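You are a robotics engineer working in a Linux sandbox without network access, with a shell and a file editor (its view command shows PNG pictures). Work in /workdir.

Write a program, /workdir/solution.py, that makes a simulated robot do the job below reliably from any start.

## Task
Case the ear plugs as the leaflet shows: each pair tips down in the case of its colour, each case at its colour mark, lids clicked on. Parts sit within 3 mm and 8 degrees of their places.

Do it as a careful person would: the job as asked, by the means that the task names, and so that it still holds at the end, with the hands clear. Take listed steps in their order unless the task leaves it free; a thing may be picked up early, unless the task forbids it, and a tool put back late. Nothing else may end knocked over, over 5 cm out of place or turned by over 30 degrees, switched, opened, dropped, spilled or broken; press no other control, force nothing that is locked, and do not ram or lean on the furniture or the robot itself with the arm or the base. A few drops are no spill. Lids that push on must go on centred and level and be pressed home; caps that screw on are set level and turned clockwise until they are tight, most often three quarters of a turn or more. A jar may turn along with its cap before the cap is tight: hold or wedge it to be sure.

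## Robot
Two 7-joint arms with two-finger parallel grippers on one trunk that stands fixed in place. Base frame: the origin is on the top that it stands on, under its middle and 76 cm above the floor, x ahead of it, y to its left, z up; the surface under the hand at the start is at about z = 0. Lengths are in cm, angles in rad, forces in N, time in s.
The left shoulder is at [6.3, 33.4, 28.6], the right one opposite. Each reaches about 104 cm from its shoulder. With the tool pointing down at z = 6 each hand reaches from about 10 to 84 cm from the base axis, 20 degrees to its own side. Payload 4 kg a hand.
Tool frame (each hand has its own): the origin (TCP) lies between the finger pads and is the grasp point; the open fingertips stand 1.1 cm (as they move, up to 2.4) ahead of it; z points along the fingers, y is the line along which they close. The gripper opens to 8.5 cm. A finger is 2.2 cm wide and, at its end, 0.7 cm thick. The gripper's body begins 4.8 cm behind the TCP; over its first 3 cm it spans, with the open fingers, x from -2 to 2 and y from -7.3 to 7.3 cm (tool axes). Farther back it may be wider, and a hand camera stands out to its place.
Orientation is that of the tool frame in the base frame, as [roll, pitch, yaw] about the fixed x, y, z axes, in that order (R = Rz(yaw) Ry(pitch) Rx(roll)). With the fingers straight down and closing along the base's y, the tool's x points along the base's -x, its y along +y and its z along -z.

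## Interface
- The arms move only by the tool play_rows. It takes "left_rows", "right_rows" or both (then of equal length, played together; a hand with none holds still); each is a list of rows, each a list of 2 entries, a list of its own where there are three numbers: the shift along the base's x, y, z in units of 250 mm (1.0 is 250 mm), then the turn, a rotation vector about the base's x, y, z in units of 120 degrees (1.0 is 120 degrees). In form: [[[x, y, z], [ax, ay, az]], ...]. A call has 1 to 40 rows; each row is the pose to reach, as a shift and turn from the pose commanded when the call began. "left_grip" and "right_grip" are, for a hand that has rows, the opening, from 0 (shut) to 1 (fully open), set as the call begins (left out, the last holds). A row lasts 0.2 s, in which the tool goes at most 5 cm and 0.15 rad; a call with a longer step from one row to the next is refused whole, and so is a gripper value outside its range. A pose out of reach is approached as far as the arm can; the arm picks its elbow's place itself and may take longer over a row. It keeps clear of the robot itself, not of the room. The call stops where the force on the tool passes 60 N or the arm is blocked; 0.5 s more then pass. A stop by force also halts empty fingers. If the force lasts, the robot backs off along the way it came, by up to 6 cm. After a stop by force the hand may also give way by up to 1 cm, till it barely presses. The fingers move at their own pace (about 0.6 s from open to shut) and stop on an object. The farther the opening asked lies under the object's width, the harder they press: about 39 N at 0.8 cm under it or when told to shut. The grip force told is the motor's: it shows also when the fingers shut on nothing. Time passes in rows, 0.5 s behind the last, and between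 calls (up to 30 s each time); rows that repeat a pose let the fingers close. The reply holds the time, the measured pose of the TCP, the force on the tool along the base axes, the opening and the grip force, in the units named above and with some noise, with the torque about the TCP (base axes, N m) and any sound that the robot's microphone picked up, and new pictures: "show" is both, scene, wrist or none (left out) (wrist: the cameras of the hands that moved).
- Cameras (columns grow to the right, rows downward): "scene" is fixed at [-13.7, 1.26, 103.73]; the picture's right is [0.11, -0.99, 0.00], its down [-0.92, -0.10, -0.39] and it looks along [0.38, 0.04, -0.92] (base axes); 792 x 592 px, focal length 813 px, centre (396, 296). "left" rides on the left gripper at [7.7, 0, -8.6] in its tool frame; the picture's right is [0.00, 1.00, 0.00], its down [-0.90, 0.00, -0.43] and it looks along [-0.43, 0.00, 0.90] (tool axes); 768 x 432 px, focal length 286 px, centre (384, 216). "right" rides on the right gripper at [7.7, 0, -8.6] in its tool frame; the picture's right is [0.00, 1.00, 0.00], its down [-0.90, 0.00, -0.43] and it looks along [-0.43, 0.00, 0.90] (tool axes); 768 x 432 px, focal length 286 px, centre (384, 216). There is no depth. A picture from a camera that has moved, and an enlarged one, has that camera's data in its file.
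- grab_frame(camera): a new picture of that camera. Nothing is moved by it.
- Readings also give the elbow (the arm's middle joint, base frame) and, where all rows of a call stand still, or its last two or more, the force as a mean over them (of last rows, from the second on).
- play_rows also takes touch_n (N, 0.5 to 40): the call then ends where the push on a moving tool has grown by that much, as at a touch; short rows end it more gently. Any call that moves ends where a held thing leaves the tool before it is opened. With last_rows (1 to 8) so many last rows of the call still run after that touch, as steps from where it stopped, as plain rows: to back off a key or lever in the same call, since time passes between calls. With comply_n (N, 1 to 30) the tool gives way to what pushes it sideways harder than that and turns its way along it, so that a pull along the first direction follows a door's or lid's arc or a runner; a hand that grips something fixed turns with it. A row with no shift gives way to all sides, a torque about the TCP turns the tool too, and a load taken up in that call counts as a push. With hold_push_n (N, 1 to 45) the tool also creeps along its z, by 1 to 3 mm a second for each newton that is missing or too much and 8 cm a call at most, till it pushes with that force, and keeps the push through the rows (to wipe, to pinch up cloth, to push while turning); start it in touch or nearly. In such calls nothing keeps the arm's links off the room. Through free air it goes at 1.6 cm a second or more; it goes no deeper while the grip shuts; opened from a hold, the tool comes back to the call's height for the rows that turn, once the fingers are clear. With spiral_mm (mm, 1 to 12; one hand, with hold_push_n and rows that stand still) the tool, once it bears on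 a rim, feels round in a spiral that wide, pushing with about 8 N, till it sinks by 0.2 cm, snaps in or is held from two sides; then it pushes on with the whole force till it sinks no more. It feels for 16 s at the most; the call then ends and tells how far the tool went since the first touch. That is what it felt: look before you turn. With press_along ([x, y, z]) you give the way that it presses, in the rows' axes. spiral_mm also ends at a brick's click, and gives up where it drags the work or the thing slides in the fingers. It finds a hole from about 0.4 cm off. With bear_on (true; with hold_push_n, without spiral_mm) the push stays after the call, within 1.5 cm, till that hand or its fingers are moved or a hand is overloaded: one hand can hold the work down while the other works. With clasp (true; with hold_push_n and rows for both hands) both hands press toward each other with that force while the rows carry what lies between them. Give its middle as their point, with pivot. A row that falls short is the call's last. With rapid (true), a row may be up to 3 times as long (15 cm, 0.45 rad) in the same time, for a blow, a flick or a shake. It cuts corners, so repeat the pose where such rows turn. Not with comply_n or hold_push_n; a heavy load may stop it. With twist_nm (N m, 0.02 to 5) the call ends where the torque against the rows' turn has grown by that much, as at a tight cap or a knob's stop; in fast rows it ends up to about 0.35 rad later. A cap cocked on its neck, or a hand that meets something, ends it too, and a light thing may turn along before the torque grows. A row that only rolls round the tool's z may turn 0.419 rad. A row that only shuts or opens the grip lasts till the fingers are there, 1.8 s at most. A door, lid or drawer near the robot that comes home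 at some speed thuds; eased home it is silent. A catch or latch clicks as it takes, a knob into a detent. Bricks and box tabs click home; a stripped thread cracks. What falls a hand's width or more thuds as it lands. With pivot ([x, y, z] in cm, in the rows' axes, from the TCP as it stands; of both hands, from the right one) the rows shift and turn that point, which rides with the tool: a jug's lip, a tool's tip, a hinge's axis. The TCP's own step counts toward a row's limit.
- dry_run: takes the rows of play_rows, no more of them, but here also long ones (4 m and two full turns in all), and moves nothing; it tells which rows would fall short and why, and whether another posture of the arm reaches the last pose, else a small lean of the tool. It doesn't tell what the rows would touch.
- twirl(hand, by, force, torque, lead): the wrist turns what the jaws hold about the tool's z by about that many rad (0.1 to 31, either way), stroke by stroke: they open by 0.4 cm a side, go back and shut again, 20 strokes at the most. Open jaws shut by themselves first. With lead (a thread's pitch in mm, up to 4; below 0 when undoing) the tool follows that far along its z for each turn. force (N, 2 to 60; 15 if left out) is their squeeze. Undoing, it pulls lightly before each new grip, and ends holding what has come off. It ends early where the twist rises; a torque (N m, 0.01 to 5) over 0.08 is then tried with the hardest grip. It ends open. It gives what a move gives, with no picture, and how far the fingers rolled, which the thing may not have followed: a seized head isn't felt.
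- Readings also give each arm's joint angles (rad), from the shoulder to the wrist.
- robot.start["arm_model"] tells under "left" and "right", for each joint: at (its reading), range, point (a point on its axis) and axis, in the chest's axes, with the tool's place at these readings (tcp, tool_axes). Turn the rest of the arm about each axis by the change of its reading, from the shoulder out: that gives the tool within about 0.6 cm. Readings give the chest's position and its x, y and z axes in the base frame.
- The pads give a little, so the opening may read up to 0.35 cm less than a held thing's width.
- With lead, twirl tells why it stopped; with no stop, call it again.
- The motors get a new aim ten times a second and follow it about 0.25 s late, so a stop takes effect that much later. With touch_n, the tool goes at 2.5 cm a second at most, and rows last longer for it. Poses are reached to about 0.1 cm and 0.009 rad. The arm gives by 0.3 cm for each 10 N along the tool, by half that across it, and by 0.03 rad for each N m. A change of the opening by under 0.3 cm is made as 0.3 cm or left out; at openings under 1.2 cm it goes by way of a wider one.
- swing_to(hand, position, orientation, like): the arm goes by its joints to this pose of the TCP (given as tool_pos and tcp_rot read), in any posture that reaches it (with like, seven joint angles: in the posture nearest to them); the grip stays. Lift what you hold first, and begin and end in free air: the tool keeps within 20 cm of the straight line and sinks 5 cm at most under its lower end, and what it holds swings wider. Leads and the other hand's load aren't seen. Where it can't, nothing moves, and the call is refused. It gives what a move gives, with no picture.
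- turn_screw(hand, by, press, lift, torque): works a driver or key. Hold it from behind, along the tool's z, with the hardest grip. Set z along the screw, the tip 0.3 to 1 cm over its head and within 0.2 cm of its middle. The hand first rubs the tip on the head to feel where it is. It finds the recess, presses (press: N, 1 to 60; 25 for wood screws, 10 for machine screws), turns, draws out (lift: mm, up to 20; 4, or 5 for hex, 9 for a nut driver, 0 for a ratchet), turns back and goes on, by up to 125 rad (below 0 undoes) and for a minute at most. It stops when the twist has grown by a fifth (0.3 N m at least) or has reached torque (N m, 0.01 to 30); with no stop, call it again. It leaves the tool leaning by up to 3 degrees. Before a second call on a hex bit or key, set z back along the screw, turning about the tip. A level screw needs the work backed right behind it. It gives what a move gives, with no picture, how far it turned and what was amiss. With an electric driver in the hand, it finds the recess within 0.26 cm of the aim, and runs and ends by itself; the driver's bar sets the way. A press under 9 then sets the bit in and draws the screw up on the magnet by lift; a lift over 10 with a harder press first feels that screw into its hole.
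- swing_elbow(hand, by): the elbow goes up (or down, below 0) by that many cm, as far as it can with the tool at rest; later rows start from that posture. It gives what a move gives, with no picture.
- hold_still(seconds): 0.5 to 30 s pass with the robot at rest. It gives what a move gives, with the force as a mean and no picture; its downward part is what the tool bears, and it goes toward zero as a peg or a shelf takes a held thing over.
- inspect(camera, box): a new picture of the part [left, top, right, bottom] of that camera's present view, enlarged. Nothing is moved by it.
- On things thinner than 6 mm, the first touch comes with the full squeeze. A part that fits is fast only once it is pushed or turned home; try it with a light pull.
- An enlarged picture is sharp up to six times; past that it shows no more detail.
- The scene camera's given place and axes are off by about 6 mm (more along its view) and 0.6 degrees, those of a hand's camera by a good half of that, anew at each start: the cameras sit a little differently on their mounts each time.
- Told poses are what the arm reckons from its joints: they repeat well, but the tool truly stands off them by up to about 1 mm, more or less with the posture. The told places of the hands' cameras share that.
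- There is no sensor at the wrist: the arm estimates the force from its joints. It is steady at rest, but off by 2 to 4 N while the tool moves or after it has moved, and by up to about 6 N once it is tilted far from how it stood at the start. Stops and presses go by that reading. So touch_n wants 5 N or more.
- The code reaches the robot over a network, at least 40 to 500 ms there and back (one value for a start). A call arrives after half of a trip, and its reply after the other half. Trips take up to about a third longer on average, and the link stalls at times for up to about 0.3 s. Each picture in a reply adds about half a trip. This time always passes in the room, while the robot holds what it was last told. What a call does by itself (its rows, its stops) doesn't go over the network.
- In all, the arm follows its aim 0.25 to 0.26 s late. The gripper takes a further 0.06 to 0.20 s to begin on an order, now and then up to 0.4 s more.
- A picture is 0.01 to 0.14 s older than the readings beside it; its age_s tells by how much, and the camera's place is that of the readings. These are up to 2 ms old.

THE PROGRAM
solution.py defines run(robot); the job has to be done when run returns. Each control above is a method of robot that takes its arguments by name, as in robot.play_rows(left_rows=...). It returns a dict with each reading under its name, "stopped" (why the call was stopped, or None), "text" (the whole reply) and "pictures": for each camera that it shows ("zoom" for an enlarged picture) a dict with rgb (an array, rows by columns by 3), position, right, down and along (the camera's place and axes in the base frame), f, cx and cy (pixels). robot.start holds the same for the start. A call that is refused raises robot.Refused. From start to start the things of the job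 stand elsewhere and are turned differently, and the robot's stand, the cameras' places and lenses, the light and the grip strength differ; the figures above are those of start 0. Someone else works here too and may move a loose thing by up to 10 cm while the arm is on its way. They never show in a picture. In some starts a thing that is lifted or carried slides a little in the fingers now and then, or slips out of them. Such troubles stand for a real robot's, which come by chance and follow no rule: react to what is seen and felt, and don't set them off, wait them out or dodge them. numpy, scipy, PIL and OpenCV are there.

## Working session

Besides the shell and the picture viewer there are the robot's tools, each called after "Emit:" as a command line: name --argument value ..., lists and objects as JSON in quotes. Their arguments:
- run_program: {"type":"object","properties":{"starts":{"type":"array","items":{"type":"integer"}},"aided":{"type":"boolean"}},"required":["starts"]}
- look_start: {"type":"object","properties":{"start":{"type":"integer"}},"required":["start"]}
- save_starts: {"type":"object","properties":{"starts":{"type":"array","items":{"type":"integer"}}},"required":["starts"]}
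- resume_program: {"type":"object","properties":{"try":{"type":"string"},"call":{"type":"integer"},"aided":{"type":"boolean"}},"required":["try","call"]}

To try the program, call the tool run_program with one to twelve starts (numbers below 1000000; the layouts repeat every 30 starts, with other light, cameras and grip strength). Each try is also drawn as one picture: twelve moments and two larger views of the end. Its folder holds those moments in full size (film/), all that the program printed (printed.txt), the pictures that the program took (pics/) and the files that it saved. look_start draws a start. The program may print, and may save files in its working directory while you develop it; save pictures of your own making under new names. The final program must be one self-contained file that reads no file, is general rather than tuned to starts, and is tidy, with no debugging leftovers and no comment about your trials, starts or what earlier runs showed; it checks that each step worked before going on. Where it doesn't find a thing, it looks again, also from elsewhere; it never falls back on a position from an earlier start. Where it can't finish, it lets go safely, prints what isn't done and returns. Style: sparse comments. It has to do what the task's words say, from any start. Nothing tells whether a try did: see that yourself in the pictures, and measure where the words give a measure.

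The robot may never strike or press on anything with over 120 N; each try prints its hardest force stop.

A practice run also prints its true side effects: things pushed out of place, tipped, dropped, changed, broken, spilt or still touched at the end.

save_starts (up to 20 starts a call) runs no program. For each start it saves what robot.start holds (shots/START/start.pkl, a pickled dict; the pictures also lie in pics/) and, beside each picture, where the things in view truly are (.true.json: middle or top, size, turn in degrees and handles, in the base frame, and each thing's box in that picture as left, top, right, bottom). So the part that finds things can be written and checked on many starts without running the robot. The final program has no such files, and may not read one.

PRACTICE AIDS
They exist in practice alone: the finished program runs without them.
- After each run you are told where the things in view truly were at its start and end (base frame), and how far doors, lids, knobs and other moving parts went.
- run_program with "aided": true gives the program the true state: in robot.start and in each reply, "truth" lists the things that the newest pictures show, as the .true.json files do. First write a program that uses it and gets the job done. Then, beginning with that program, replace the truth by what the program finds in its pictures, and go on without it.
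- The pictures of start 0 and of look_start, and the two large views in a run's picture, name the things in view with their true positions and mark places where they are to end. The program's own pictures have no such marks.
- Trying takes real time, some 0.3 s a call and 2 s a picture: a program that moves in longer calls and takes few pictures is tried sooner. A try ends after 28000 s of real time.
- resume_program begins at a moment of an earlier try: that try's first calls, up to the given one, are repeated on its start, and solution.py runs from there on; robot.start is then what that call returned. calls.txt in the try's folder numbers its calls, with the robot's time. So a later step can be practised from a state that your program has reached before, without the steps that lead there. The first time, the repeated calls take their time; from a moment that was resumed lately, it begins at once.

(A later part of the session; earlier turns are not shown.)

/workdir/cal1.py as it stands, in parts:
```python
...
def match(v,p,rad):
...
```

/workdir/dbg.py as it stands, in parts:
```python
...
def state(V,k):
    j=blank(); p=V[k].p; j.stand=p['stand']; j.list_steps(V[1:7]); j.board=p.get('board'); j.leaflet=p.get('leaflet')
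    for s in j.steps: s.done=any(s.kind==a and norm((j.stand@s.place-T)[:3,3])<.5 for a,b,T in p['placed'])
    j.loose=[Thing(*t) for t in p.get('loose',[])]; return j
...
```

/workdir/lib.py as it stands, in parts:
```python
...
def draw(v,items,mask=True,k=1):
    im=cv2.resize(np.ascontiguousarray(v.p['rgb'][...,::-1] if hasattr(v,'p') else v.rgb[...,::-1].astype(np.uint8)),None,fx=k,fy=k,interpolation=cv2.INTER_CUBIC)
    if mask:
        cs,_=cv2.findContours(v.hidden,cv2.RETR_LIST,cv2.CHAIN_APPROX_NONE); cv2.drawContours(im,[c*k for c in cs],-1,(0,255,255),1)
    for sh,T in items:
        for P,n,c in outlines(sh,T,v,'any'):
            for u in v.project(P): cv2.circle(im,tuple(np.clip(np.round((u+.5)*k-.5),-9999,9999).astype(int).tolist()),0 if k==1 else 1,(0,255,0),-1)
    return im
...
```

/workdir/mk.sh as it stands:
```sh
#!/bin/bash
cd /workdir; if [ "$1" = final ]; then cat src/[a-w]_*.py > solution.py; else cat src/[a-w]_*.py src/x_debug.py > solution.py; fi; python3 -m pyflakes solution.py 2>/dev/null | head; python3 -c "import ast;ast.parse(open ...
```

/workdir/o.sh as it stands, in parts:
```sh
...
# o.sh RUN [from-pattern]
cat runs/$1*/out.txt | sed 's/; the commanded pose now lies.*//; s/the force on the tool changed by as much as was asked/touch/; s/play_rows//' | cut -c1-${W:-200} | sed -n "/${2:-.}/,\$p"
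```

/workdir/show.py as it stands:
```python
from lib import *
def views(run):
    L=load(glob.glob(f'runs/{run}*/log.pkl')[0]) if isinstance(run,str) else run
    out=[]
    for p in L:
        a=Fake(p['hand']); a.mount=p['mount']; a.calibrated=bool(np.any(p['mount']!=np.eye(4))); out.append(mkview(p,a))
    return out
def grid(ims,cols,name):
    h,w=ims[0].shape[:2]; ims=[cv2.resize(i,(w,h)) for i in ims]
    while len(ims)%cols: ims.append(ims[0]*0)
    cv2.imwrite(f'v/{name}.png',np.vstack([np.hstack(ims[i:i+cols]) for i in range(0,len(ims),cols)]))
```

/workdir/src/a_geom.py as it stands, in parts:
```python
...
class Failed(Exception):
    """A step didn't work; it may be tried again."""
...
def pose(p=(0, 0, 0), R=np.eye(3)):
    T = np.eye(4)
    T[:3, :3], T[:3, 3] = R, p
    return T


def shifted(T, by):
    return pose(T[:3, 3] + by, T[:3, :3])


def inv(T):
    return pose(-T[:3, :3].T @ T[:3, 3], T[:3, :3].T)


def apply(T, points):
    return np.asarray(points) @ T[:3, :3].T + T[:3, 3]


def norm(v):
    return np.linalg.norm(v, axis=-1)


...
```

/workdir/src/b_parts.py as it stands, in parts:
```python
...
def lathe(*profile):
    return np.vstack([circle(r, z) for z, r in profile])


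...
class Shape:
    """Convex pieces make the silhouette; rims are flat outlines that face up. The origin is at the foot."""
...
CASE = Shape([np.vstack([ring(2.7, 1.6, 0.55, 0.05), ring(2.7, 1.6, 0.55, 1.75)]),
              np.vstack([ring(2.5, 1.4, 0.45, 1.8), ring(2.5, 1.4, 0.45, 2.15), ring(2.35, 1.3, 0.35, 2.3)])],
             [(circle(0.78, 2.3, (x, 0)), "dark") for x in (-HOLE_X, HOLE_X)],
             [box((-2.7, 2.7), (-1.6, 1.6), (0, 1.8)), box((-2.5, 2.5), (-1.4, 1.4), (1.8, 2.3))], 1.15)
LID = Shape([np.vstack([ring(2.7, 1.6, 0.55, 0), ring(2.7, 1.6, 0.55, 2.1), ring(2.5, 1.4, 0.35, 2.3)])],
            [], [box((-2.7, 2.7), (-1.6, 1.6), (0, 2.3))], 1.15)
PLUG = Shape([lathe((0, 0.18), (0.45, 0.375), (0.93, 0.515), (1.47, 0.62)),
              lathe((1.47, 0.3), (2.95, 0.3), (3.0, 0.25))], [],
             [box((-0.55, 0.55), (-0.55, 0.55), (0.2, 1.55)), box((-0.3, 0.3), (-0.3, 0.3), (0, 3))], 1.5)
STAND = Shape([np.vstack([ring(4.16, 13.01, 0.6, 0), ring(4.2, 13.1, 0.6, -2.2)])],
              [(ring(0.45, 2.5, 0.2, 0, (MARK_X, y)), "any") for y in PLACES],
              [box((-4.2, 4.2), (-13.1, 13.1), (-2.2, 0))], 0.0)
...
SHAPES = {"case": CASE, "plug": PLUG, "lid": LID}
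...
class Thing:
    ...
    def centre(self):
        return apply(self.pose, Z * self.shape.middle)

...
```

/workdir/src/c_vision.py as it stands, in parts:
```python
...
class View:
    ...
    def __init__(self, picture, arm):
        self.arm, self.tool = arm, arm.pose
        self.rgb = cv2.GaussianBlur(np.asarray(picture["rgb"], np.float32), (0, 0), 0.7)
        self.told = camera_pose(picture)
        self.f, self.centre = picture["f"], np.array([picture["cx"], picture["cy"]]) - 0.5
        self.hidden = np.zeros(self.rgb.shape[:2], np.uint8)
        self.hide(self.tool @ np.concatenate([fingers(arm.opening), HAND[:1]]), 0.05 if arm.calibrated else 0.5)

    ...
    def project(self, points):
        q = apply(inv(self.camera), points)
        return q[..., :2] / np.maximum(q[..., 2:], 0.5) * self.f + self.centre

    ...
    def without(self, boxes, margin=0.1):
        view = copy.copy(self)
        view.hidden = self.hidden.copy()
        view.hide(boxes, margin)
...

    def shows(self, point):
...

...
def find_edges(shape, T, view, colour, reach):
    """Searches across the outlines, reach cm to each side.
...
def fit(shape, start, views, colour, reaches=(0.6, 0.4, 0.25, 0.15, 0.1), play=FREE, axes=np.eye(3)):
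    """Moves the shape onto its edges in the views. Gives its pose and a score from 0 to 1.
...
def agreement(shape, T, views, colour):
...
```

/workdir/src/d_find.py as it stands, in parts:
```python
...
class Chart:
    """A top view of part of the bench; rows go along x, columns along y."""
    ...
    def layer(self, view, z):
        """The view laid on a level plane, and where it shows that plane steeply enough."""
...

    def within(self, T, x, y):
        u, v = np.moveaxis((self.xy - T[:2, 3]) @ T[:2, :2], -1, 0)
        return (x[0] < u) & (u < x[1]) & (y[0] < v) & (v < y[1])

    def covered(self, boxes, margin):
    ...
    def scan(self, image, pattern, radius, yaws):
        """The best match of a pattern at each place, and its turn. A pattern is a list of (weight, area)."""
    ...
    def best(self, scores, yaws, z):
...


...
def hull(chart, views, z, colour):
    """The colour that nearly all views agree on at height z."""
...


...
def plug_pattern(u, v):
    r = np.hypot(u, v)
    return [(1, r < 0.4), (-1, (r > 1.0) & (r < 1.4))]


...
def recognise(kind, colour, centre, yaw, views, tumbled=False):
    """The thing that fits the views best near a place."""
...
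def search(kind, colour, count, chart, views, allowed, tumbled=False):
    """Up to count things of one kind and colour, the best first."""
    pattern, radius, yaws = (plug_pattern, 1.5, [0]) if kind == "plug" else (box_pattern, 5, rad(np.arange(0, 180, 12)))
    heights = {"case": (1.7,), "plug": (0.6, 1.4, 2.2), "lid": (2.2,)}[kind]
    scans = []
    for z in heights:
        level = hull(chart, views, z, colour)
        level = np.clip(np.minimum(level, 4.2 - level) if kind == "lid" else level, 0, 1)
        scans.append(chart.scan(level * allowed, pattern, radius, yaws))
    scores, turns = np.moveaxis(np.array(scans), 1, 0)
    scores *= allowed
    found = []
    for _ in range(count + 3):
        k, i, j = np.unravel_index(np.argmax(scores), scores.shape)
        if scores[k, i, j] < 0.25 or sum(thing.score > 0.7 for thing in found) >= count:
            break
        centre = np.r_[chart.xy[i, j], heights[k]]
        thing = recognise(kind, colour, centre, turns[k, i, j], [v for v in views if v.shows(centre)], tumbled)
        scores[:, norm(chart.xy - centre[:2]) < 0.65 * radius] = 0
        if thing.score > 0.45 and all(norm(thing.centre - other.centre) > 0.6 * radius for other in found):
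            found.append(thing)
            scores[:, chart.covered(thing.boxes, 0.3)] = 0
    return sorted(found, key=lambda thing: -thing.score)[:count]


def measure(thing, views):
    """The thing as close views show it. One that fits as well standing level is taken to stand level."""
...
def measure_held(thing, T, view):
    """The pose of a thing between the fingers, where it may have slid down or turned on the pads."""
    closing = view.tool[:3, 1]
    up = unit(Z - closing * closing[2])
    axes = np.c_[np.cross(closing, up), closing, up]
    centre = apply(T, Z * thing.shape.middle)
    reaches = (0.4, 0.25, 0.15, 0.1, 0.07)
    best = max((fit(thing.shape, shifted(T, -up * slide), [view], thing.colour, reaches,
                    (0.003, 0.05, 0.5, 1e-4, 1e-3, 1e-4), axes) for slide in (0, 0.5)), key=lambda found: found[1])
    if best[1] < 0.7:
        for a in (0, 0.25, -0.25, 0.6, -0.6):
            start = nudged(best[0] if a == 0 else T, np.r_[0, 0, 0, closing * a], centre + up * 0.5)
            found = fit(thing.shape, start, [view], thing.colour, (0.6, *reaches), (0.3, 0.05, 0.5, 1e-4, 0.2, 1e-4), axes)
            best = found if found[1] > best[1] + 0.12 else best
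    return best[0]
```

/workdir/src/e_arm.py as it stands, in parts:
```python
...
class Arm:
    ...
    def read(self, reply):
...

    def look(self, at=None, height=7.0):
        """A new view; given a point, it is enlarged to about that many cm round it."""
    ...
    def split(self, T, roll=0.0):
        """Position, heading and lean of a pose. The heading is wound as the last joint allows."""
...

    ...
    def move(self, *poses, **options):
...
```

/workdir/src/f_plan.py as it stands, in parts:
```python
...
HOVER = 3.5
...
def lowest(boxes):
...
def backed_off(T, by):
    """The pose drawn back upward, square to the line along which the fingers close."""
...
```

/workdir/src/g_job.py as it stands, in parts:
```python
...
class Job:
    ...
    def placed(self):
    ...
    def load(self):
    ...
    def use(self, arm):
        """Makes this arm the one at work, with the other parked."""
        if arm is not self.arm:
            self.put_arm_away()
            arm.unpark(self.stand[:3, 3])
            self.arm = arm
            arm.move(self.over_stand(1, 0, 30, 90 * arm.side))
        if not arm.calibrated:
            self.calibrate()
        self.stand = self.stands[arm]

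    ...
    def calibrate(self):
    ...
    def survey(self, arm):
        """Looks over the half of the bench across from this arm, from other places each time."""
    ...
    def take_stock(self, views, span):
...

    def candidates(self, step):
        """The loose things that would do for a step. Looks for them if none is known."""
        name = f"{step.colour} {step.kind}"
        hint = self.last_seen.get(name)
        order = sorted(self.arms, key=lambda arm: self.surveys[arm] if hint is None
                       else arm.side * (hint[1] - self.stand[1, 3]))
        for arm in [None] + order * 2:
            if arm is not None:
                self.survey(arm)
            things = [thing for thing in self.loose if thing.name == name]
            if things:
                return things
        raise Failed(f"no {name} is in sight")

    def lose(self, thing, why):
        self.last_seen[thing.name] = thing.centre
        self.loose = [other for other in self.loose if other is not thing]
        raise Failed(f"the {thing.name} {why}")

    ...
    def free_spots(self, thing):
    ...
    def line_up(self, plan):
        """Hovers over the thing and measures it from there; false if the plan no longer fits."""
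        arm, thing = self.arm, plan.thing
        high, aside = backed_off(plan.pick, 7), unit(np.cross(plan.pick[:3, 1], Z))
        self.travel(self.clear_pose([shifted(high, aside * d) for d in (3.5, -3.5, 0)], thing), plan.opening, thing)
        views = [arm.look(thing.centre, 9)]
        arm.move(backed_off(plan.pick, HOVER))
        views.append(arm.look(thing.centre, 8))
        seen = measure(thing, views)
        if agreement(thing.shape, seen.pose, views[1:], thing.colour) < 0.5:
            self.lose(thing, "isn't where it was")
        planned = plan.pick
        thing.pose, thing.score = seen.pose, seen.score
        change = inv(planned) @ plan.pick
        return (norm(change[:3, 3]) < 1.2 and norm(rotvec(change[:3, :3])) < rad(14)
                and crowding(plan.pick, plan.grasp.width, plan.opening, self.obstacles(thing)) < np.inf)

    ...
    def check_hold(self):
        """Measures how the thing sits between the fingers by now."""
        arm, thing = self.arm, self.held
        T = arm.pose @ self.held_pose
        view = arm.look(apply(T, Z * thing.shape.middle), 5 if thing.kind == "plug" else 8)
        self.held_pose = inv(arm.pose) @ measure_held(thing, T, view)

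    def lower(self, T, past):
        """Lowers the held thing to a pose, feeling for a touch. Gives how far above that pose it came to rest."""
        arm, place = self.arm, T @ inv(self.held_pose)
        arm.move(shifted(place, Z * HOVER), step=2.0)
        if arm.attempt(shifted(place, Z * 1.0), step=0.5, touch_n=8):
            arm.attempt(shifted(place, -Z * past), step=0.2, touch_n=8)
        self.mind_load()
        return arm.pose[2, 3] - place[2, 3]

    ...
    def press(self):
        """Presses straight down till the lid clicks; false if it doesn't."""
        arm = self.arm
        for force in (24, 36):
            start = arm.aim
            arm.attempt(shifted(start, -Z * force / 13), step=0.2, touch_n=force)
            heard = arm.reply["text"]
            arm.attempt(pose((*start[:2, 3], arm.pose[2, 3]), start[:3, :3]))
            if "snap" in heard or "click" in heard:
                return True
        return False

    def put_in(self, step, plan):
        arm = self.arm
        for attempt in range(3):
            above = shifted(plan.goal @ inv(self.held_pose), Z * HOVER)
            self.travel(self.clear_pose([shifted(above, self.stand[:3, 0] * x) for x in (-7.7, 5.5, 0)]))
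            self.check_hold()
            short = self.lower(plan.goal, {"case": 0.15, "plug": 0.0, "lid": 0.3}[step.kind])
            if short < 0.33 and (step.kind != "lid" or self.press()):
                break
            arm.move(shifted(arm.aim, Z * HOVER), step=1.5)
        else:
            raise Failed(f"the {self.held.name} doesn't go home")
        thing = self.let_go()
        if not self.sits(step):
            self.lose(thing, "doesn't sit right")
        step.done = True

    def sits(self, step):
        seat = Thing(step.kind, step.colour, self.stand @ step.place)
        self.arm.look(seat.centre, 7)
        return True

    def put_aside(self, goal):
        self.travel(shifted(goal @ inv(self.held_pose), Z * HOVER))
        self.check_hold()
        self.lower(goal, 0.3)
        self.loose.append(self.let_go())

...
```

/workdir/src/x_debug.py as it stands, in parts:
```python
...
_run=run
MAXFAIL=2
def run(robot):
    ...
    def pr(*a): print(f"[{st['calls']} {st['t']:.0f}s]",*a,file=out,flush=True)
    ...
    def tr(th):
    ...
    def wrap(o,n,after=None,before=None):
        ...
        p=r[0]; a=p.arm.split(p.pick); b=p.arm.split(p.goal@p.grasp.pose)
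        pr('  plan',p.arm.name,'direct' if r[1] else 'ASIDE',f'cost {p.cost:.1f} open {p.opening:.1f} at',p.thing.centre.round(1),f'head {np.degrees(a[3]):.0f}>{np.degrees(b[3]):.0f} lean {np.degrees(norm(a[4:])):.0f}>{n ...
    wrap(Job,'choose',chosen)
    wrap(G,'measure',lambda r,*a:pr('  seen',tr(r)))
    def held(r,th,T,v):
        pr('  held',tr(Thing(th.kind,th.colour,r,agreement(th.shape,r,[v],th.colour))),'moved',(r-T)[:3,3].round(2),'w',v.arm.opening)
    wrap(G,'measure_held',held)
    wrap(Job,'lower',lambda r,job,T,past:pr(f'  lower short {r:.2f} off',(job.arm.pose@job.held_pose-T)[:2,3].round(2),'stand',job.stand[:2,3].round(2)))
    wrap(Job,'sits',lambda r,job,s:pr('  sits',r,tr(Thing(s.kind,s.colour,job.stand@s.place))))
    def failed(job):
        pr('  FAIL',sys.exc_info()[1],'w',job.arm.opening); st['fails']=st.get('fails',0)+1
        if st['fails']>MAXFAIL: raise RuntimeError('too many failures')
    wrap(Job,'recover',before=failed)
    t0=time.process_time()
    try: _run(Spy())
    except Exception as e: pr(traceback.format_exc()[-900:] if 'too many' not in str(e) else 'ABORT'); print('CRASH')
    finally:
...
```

View /workdir/v/a.png

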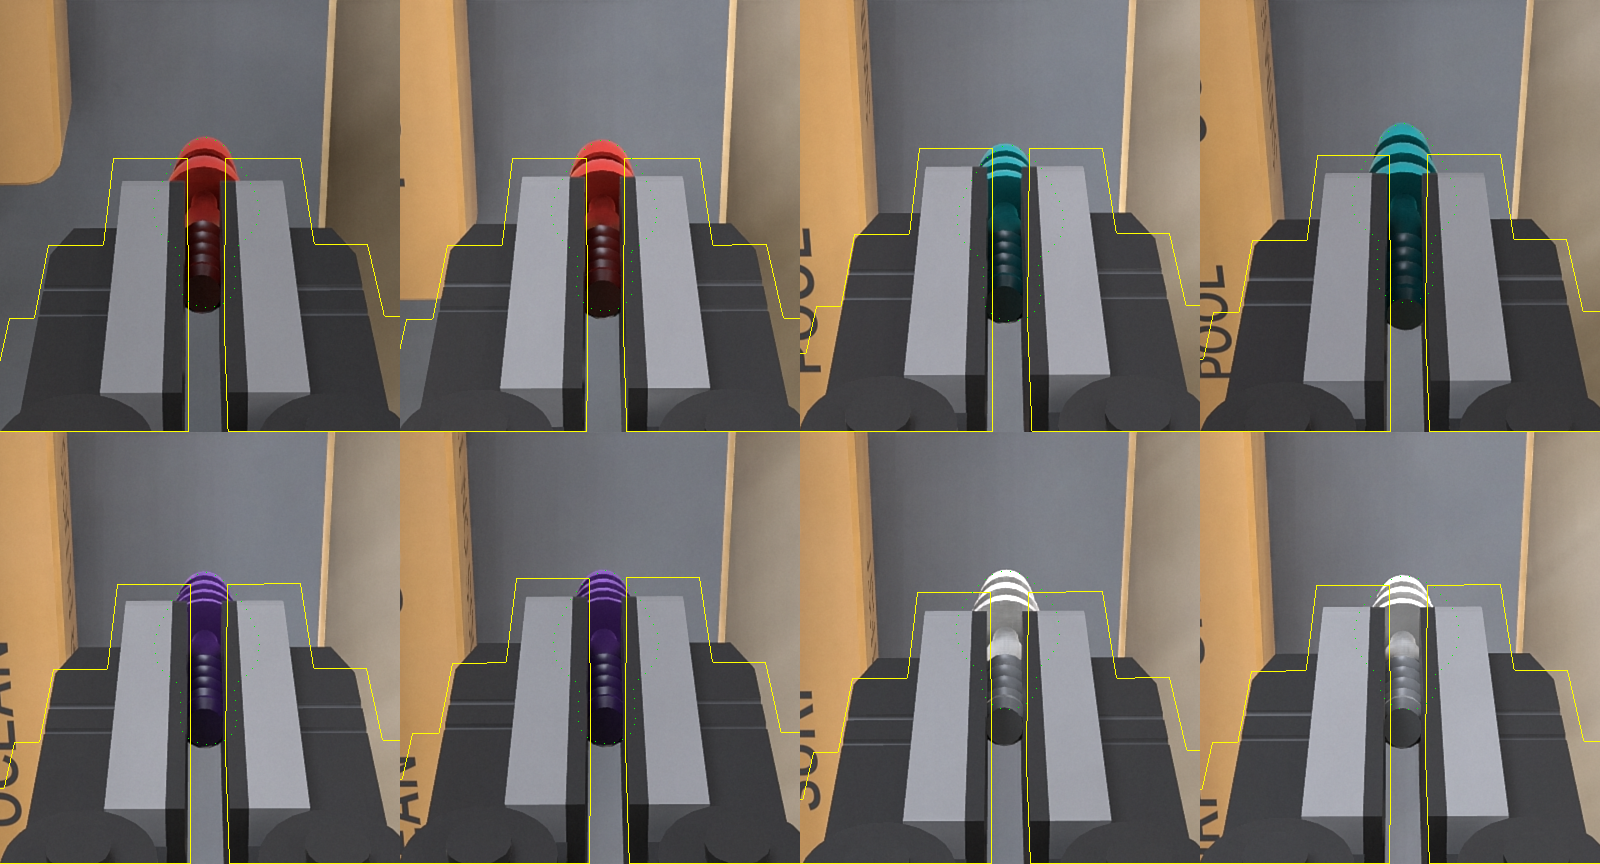

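View /workdir/v/b.png

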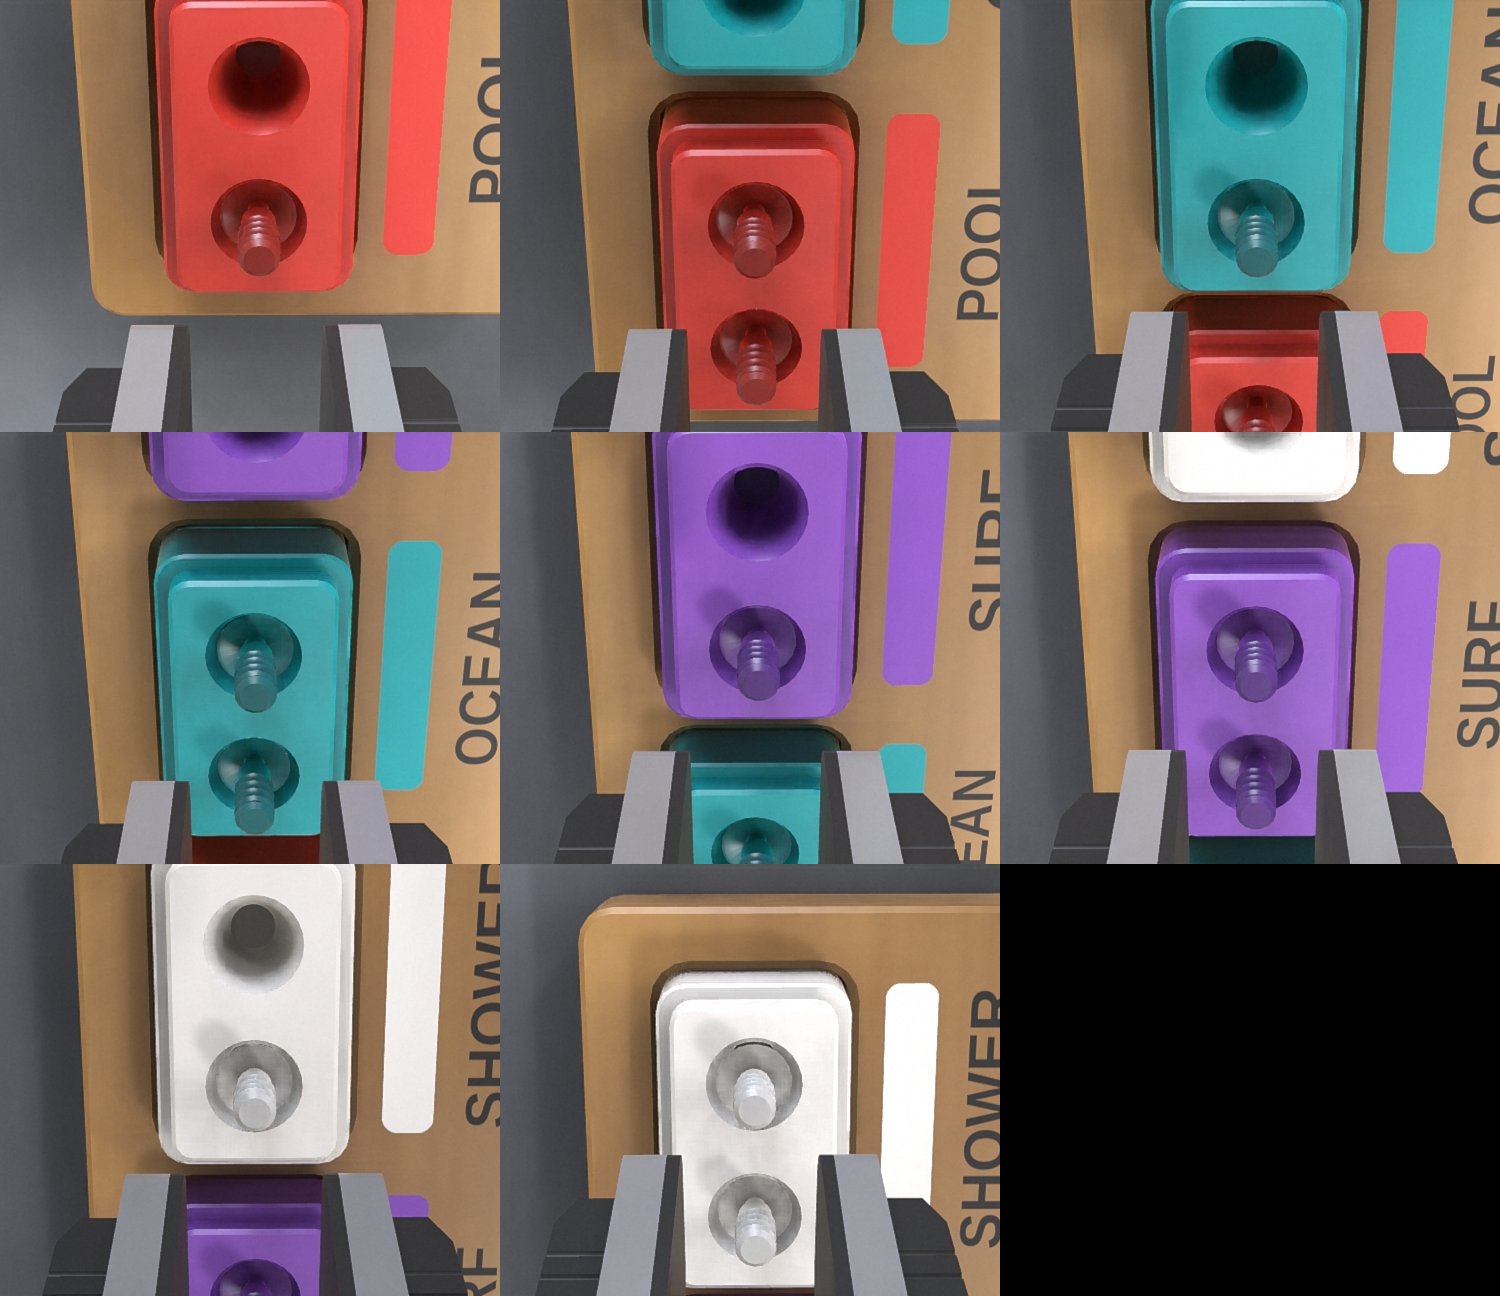

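```bash
cd /workdir && cat > t6.py <<'E'
from dbg import *
V=views('016')
idx=[k for k,v in enumerate(V) if v.p['name']=='survey' and v.p['hand']=='left']
print(idx)
S=[idx[k:k+6] for k in range(0,len(idx),6)]
ims=[]
for s in S[:3]:
    vs=[V[k] for k in s]
    for v in vs:
        u=v.project(np.array([21.5,-25,2.4])).astype(int); im=draw(v,[(PLUG,pose((21.58,-25,.8)))],True,4)
        im=cv2.copyMakeBorder(im,400,400,400,400,0); u=np.clip(u,-60,[830,490])*4+400
        ims.append(im[u[1]-120:u[1]+120,u[0]-120:u[0]+120])
    ch=Chart((15,40),(-38,-14))
    for z in (.6,1.4,2.2):
        lv=np.clip(hull(ch,vs,z,'white'),0,1); sc=ch.scan(lv,plug_pattern,1.5,[0])[0]
        print(z,sc[norm(ch.xy-(21.5,-25))<.7].max().round(2),end=' ')
    t=recognise('plug','white',np.array([21.5,-25,2.2]),0,[v for v in vs if v.shows(np.array([21.5,-25,2.2]))]); print(t.centre.round(2),np.degrees(t.tilt),t.score)
grid(ims,6,'a')
E
python3 t6.py
```

```text
[35, 36, 37, 38, 39, 40, 71, 72, 73, 74, 75, 76, 83, 84, 85, 86, 87, 88, 95, 96, 97, 98, 99, 100]
0.6 0.09 1.4 0.54 2.2 0.62 [ 21.6  -25.05   2.32] 0.6202241116180182 0.777397731420762
0.6 0.3 1.4 0.59 2.2 0.62 [ 21.63 -25.06   2.36] 2.242095664321091 0.8440239144726486
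0.6 0.17 1.4 0.42 2.2 0.49 [ 21.61 -25.06   2.3 ] 1.7400823851003095 0.8122246938290454
```

View /workdir/v/a.png

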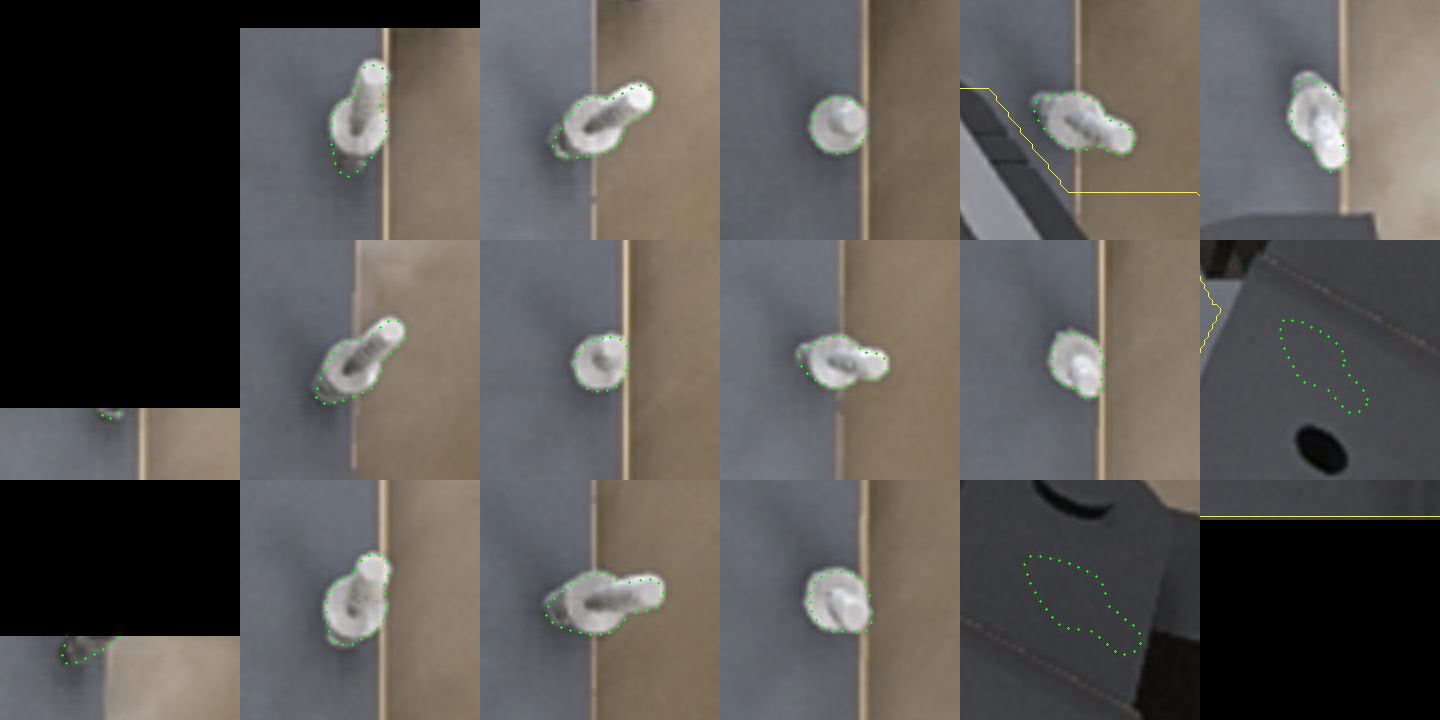

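```bash
cd /workdir && cat > t6.py <<'E'
from dbg import *
V=views('016')
idx=[k for k,v in enumerate(V) if v.p['name']=='survey' and v.p['hand']=='left']
S=[idx[k:k+6] for k in range(0,len(idx),6)]
G=search.__globals__; rec=G['recognise']; ims=[]
def r2(kind,colour,c,*a):
    t=rec(kind,colour,c,*a)
    if colour in('white','clear'): print('  ',kind,c.round(1),round(t.score,2),end=';')
    return t
G['recognise']=r2
for s in S[:3]:
    vs=[V[k] for k in s]; j=state(V,s[-1]+1)
    for st in j.steps[4:10]: st.done=True
    j.take_stock(vs,np.array([-52,12])); print()
    ch=Chart((7,56),(-52,12))
    ims.append(np.uint8(np.clip(hull(ch,vs,2.2,'white'),0,1)*255)[::-1,::-1,None].repeat(3,2))
    ims.append(np.uint8(ch.layer(vs[3],.9)[0])[::-1,::-1,::-1])
grid(ims[::2]+ims[1::2],3,'a')
E
python3 t6.py
```

```text
   plug [ 56.1 -36.6   0.6] 0.34;   plug [ 46.3 -43.8   0.6] 0.51;   plug [ 56.1 -34.9   2.2] 0.2;   plug [ 56.1 -37.8   2.2] 0.21;   plug [ 33.  -27.4   2.2] 0.9;   lid [ 44.8 -15.9   2.2] 0.86;   lid [40.6 -4.5  2.2] 0.89;   lid [18.1  5.4  2.2] 0.23;   lid [ 53.7 -48.1   2.2] 0.23;   lid [ 47.5 -13.9   2.2] 0.21;   lid [ 40.8 -32.8   2.2] 0.25;
   plug [ 55.9 -36.4   0.6] 0.39;   plug [ 46.  -43.5   1.4] 0.44;   plug [ 55.9 -34.9   2.2] 0.2;   plug [ 55.9 -49.3   2.2] 0.25;   lid [ 44.8 -15.9   2.2] 0.91;   lid [40.6 -4.3  2.2] 0.89;   lid [53.4 -9.   2.2] 0.09;   lid [ 56.2 -50.1   2.2] 0.28;   lid [ 47.7 -14.2   2.2] 0.29;
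   plug [ 55.9 -36.7   0.6] 0.29;   plug [ 46.3 -43.6   0.6] 0.44;   plug [ 55.9 -38.2   2.2] 0.2;   plug [ 55.9 -35.5   2.2] 0.15;   lid [ 44.8 -16.    2.2] 0.99;   lid [ 54.  -50.1   2.2] 0.22;
```

View /workdir/v/a.png

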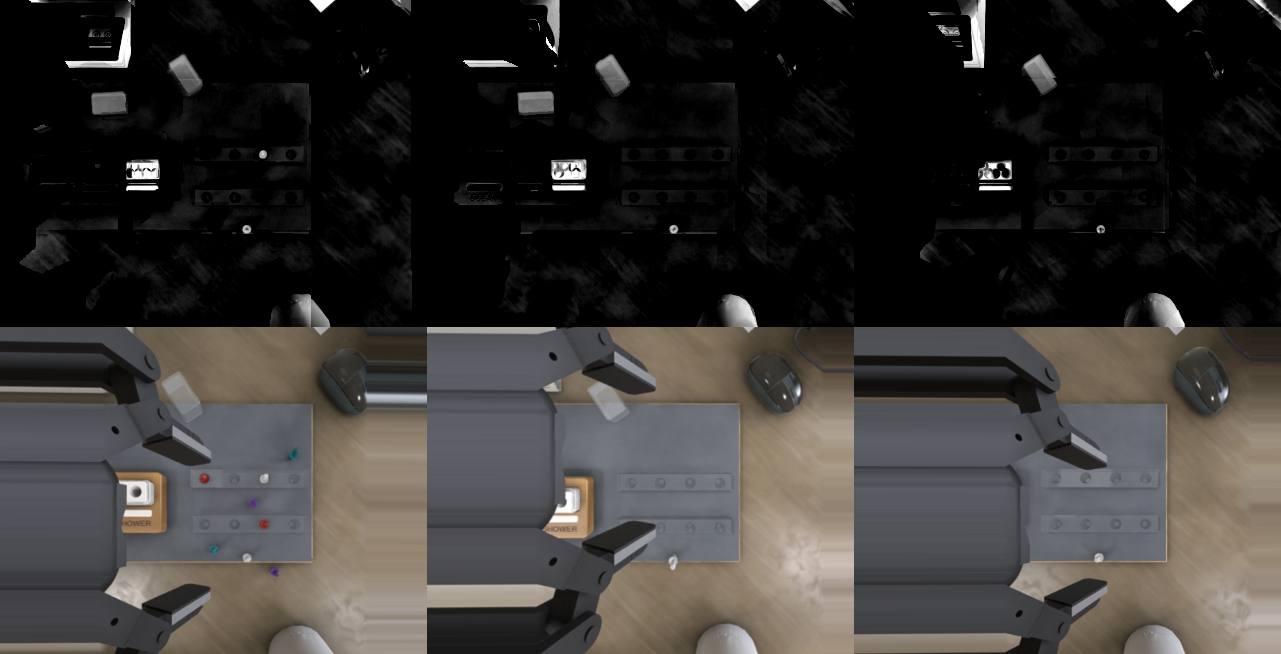

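```bash
cd /workdir && cat > t6.py <<'E'
from dbg import *
V=views(sys.argv[1])
STEM=Shape([lathe((1.75,0.3),(2.95,0.3),(3.0,0.25))],[],[],2.5)
for v in V:
    p=v.p
    if p['name']!='sits': continue
    kind,col,place=p['step']; seat=p['stand']@place
    def test(T):
        sh,c=(STEM,'any') if kind=='plug' else (SHAPES[kind],col if kind=='case' else 'any')
        R,sc=fit(sh,T,[v],c,(0.25,0.15,0.1,0.07),(0.3,0.3,1e-3,1e-4,1e-4,0.05))
        return f"{sc:.2f} {(R-T)[:2,3].round(2)}"
    o=[test(seat)]
    if kind=='plug':
        sgn=np.sign(((inv(p['stand'])@seat)[1,3]+12.4)%6.2-3.1); o.append('other '+test(shifted(seat,-sgn*2.3*Y)))
    o+=['| off '+test(shifted(seat,d)) for d in (X*.45,Y*.45,Z*.7)]
    print(kind,col,*o)
E
python3 t6.py 016
```

```text
case red 0.62 [-0.03 -0.22] | off 0.15 [-0.12 -0.22] | off 0.43 [-0.03  0.11] | off 0.34 [ 0.09 -0.27]
case teal 0.85 [ 0.03 -0.06] | off 0.32 [-0.21  0.08] | off 0.49 [ 0.03 -0.1 ] | off 0.44 [-0.02 -0.03]
case purple 0.77 [-0.01 -0.13] | off 0.18 [-0.09 -0.  ] | off 0.48 [-0.02  0.09] | off 0.38 [-0.06 -0.14]
case white 0.67 [ 0.02 -0.18] | off 0.21 [-0.22 -0.18] | off 0.50 [ 0.02 -0.12] | off 0.28 [ 0.02 -0.13]
plug red 0.94 [-0.02  0.01] other 0.49 [-0.05  0.06] | off 0.45 [-0.05  0.08] | off 0.62 [-0.  -0.1] | off 0.68 [-0.03 -0.05]
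plug red 0.92 [-0.   -0.01] other 0.88 [-0.02 -0.03] | off 0.55 [-0.05 -0.02] | off 0.52 [-0.   -0.02] | off 0.58 [-0.   0.1]
plug teal 0.93 [0.01 0.01] other 0.44 [-0.02  0.03] | off 0.47 [-0.01  0.02] | off 0.65 [-0.01 -0.04] | off 0.68 [-0.   -0.05]
plug teal 0.93 [0.   0.02] other 0.95 [ 0.02 -0.02] | off 0.56 [-0.04  0.04] | off 0.61 [0.   0.07] | off 0.64 [-0.01  0.1 ]
plug purple 0.91 [-0.03 -0.12] other 0.55 [-0.09 -0.2 ] | off 0.46 [-0.08 -0.08] | off 0.63 [-0.03 -0.1 ] | off 0.66 [-0.03 -0.01]
plug purple 0.94 [ 0.   -0.13] other 0.80 [-0.01  0.02] | off 0.52 [-0.04 -0.09] | off 0.46 [-0.02  0.09] | off 0.54 [-0.    0.05]
plug white 0.93 [ 0.   -0.02] other 0.41 [ 0.   -0.08] | off 0.60 [-0.   -0.22] | off 0.56 [-0.03  0.01] | off 0.53 [-0.02  0.04]
plug white 0.97 [ 0.04 -0.  ] other 0.91 [ 0.04 -0.03] | off 0.61 [ 0.03 -0.22] | off 0.49 [0.02 0.01] | off 0.95 [ 0.05 -0.19]
lid clear 0.99 [-0.02 -0.09] | off 0.46 [-0.05 -0.09] | off 0.68 [-0.02 -0.06] | off 0.61 [-0.09  0.06]
lid clear 0.99 [-0.03 -0.  ] | off 0.52 [-0.05 -0.  ] | off 0.74 [-0.03 -0.05] | off 0.73 [-0.1  -0.09]
lid clear 1.00 [ 0.02 -0.08] | off 0.55 [-0.03 -0.08] | off 0.72 [0.02 0.01] | off 0.52 [-0.05 -0.06]
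lid clear 0.98 [ 0.06 -0.06] | off 0.54 [ 0.02 -0.07] | off 0.75 [ 0.06 -0.07] | off 0.76 [-0.08  0.15]
```

```bash
cd /workdir && python3 - <<'E'
def sub(f,*pairs):
    s=open(f).read()
    for a,b in pairs:
        assert a in s,(f,a)
        s=s.replace(a,b,1)
    open(f,'w').write(s)
open('ed.py','w').write('''def sub(f,*pairs):
    f='/workdir/src/'+f; s=open(f).read()
    for a,b in pairs:
        assert s.count(a)==1,(f,s.count(a),a)
        s=s.replace(a,b,1)
    open(f,'w').write(s)
def between(f,a,b,new):
    f='/workdir/src/'+f; s=open(f).read(); i=s.index(a); j=s.index(b,i) if b else len(s)
    open(f,'w').write(s[:i]+new+s[j:])
''')
from ed import *
sub('b_parts.py',("- 3.3\n","- 3.36\n"),
 ("STAND = Shape(","STEM = Shape([lathe((1.75, 0.3), (2.95, 0.3), (3.0, 0.25))], [], [], 2.5)\nSTAND = Shape("))
sub('c_vision.py',("0.05 if arm.calibrated else 0.5","0.0 if arm.calibrated else 0.5"))
sub('d_find.py',("(-1, (r > 1.0) & (r < 1.4))","(-1.4, (r > 1.0) & (r < 1.4))"),
 ("chart.scan(level * allowed, pattern","chart.scan(level, pattern"),
 ("    scores *= allowed\n","    scores *= allowed & chart.inner(2)\n"),
 ("range(count + 3)","range(count + 7)"),
 ("""    def within(self, T, x, y):
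        u, v = np.moveaxis((self.xy - T[:2, 3]) @ T[:2, :2], -1, 0)
        return (x[0] < u) & (u < x[1]) & (y[0] < v) & (v < y[1])
""","""    def inner(self, margin):
        return np.minimum(self.xy - self.xy[0, 0], self.xy[-1, -1] - self.xy).min(2) > margin
"""),
 ("""    if best[1] < 0.7:
        for a in""","""    doubt, gain = (0.35, 0.35) if thing.kind == "plug" else (0.7, 0.12)
    if best[1] < doubt:
        for a in"""),("best[1] + 0.12 else","best[1] + gain else"))
between('g_job.py',"    def candidates(","    def lose(",'''    def candidates(self, step):
        """The loose things that would do for a step. Looks for them till one is known."""
        name = f"{step.colour} {step.kind}"
        hint = self.last_seen.get(name)
        order = sorted(self.arms, key=lambda arm: self.surveys[arm] if hint is None
                       else arm.side * (hint[1] - self.stand[1, 3]))
        for least, arm in itertools.product((0.6, 0.0), [None] + order):
            if arm is not None:
                self.survey(arm)
            things = [thing for thing in self.loose if thing.name == name and thing.score > least]
            if things:
                return things
        raise Failed(f"no {name} is in sight")

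''')
sub('g_job.py',("""        views = [arm.look(thing.centre, 9)]
        arm.move(backed_off(plan.pick, HOVER))
        views.append(arm.look(thing.centre, 8))
        seen = measure(thing, views)
        if agreement(thing.shape, seen.pose, views[1:], thing.colour) < 0.5:
""","""        views = [arm.look(thing.centre, 9)]
        if thing.score < 0.6 and measure(thing, views).score < 0.6:
            self.lose(thing, "isn't where it seemed to be")
        arm.move(backed_off(plan.pick, HOVER))
        views.append(arm.look(thing.centre, 8))
        seen = measure(thing, views)
        if agreement(thing.shape, seen.pose, views[1:], thing.colour) < 0.5:
"""),
("""    def lower(self, T, past):""",'''    def check_stand(self):
        """Makes sure that the stand hasn't been moved, as far as it is in sight."""
        screens = [B for thing in self.placed() for B in thing.boxes] + list(self.arm.pose @ self.load())
        view = self.arm.look().without(screens, 0.2)
        if find_edges(STAND, self.stand, view, "any", 0.1)[4] > 0.25:
            stand, score = fit(STAND, self.stand, [view], "any", (0.35, 0.2, 0.12, 0.1), (1, 1, 1e-3, 1e-4, 1e-4, 0.01))
            if score < 0.4 or norm(stand[:3, 3] - self.stand[:3, 3]) > 0.3:
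                self.stands = {}
                raise Failed("the stand has moved")

    def lower(self, T, past):'''),
("            self.check_hold()\n            short =","            self.check_hold()\n            self.check_stand()\n            short ="),
("if short < 0.33 and (step.kind != \"lid\" or self.press()):","if (short < 0.65 and self.press()) if step.kind == \"lid\" else short < 0.33:"),
("for force in (24, 36):","for force in (30, 40):"),
("        if not arm.calibrated:\n            self.calibrate()\n","        if arm not in self.stands:\n            self.calibrate()\n"),
("""                T = arm.pose @ self.held_pose
                boxes = pose(R=T[:3, :3]) @ np.array(thing.shape.boxes)
                self.put_aside(pose(self.free_spots(thing)[0] - Z * lowest(boxes), T[:3, :3]))
""","""                self.put_aside(thing.pose)
"""))
between('g_job.py',"    def sits(","    def put_aside(",'''    def sits(self, step):
        """Whether the hand's camera sees the step's part in its place."""
        seat = self.stand @ step.place
        shape, colour, least = {"case": (CASE, step.colour, 0.4), "plug": (STEM, "any", 0.72),
                                "lid": (LID, "any", 0.6)}[step.kind]
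        view = self.arm.look(apply(seat, Z * shape.middle), 7)
        T, score = fit(shape, seat, [view], colour, (0.25, 0.15, 0.1, 0.07), (0.3, 0.3, 1e-3, 1e-4, 1e-4, 0.05))
        return score > least and norm(T[:3, 3] - seat[:3, 3]) < 0.35

''')
sub('x_debug.py',("    wrap(Job,'sits',lambda r,job,s:pr('  sits',r,tr(Thing(s.kind,s.colour,job.stand@s.place))))",
"""    wrap(G,'fit',lambda r,*a,**k:st.update(fit=r))
    wrap(Job,'sits',lambda r,job,s:pr('  sits',r,(st['fit'][0]-job.stand@s.place)[:2,3].round(2),tr(Thing(s.kind,s.colour,job.stand@s.place,st['fit'][1]))))
    wrap(Job,'check_stand',lambda r,job:pr('  stand',(st['fit'][0]-job.stand)[:2,3].round(2) if norm((st['fit'][0]-job.stand)[:3,3])<1 else 'unseen',round(st['fit'][1],2)))"""),("MAXFAIL=2","MAXFAIL=4"))
E
./mk.sh
cat > sm.py <<'E'
# sm.py RUNPREFIX: short summary of runs
import sys,glob,re,numpy as np
for d in sorted(glob.glob(f'runs/{sys.argv[1]}*')):
    L=open(d+'/out.txt').read().split('\n'); print('##',d.split('/')[1],L[-2][:40]); step=''
    for l in L:
        m=re.match(r'\[(\d+) \d+s\] +(.*)',l)
        if not m:
            if l: print('     ',l[:150])
            continue
        c,t=m.groups(); show=False
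        if t.startswith('=='): step=t[3:]; continue
        e=re.search(r'err \[(.*?)\]',t); e=np.array(e.group(1).split(),float) if e else np.zeros(3)
        sc=re.search(r'sc (\S+)',t); sc=float(sc.group(1)) if sc else 1
        if t.startswith(('FAIL','replan','ABORT','Trace')): show=True
        elif t.startswith('plan'): show='ASIDE' in t or float(re.search(r'cost (\S+)',t).group(1))>4
        elif t.startswith('seen'): show=abs(e).max()>.25 or sc<.7
        elif t.startswith('held'):
            mv=np.array(re.search(r'moved \[(.*?)\]',t).group(1).split(),float); show=abs(e[:2]).max()>.2 or abs(e[2])>.33 or abs(mv).max()>.27 or sc<(.3 if 'plug' in t else .65)
        elif t.startswith('lower'): show=float(t.split()[2])>(.45 if 'lid' in step else .2)
        elif t.startswith('sits'): show='False' in t or abs(e).max()>.25 or sc<(.8 if 'plug' in step else .55)
        elif t.startswith('stand'): show='unseen' not in t and (float(t.split()[-1])<.55 or abs(np.array(re.search(r'\[(.*?)\]',t).group(1).split(),float)).max()>.2)
        elif t.startswith('cal'): show=float(re.search(r'\] (\S+) \[',t).group(1))<.8
        elif t.startswith('.'): show='dry_run' not in t and not ('lid' in step and 'as much as was asked' in t and 'heard' not in t) and not ('snap' in t and 'lid' in step)
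        if show: print(f' {c} {step}:',re.sub(r'; the commanded.*|play_rows','',re.sub(r' +',' ',t)).replace('the force on the tool changed by as much as was asked','touch')[:170])
E
```

```text
1356 solution.py
```

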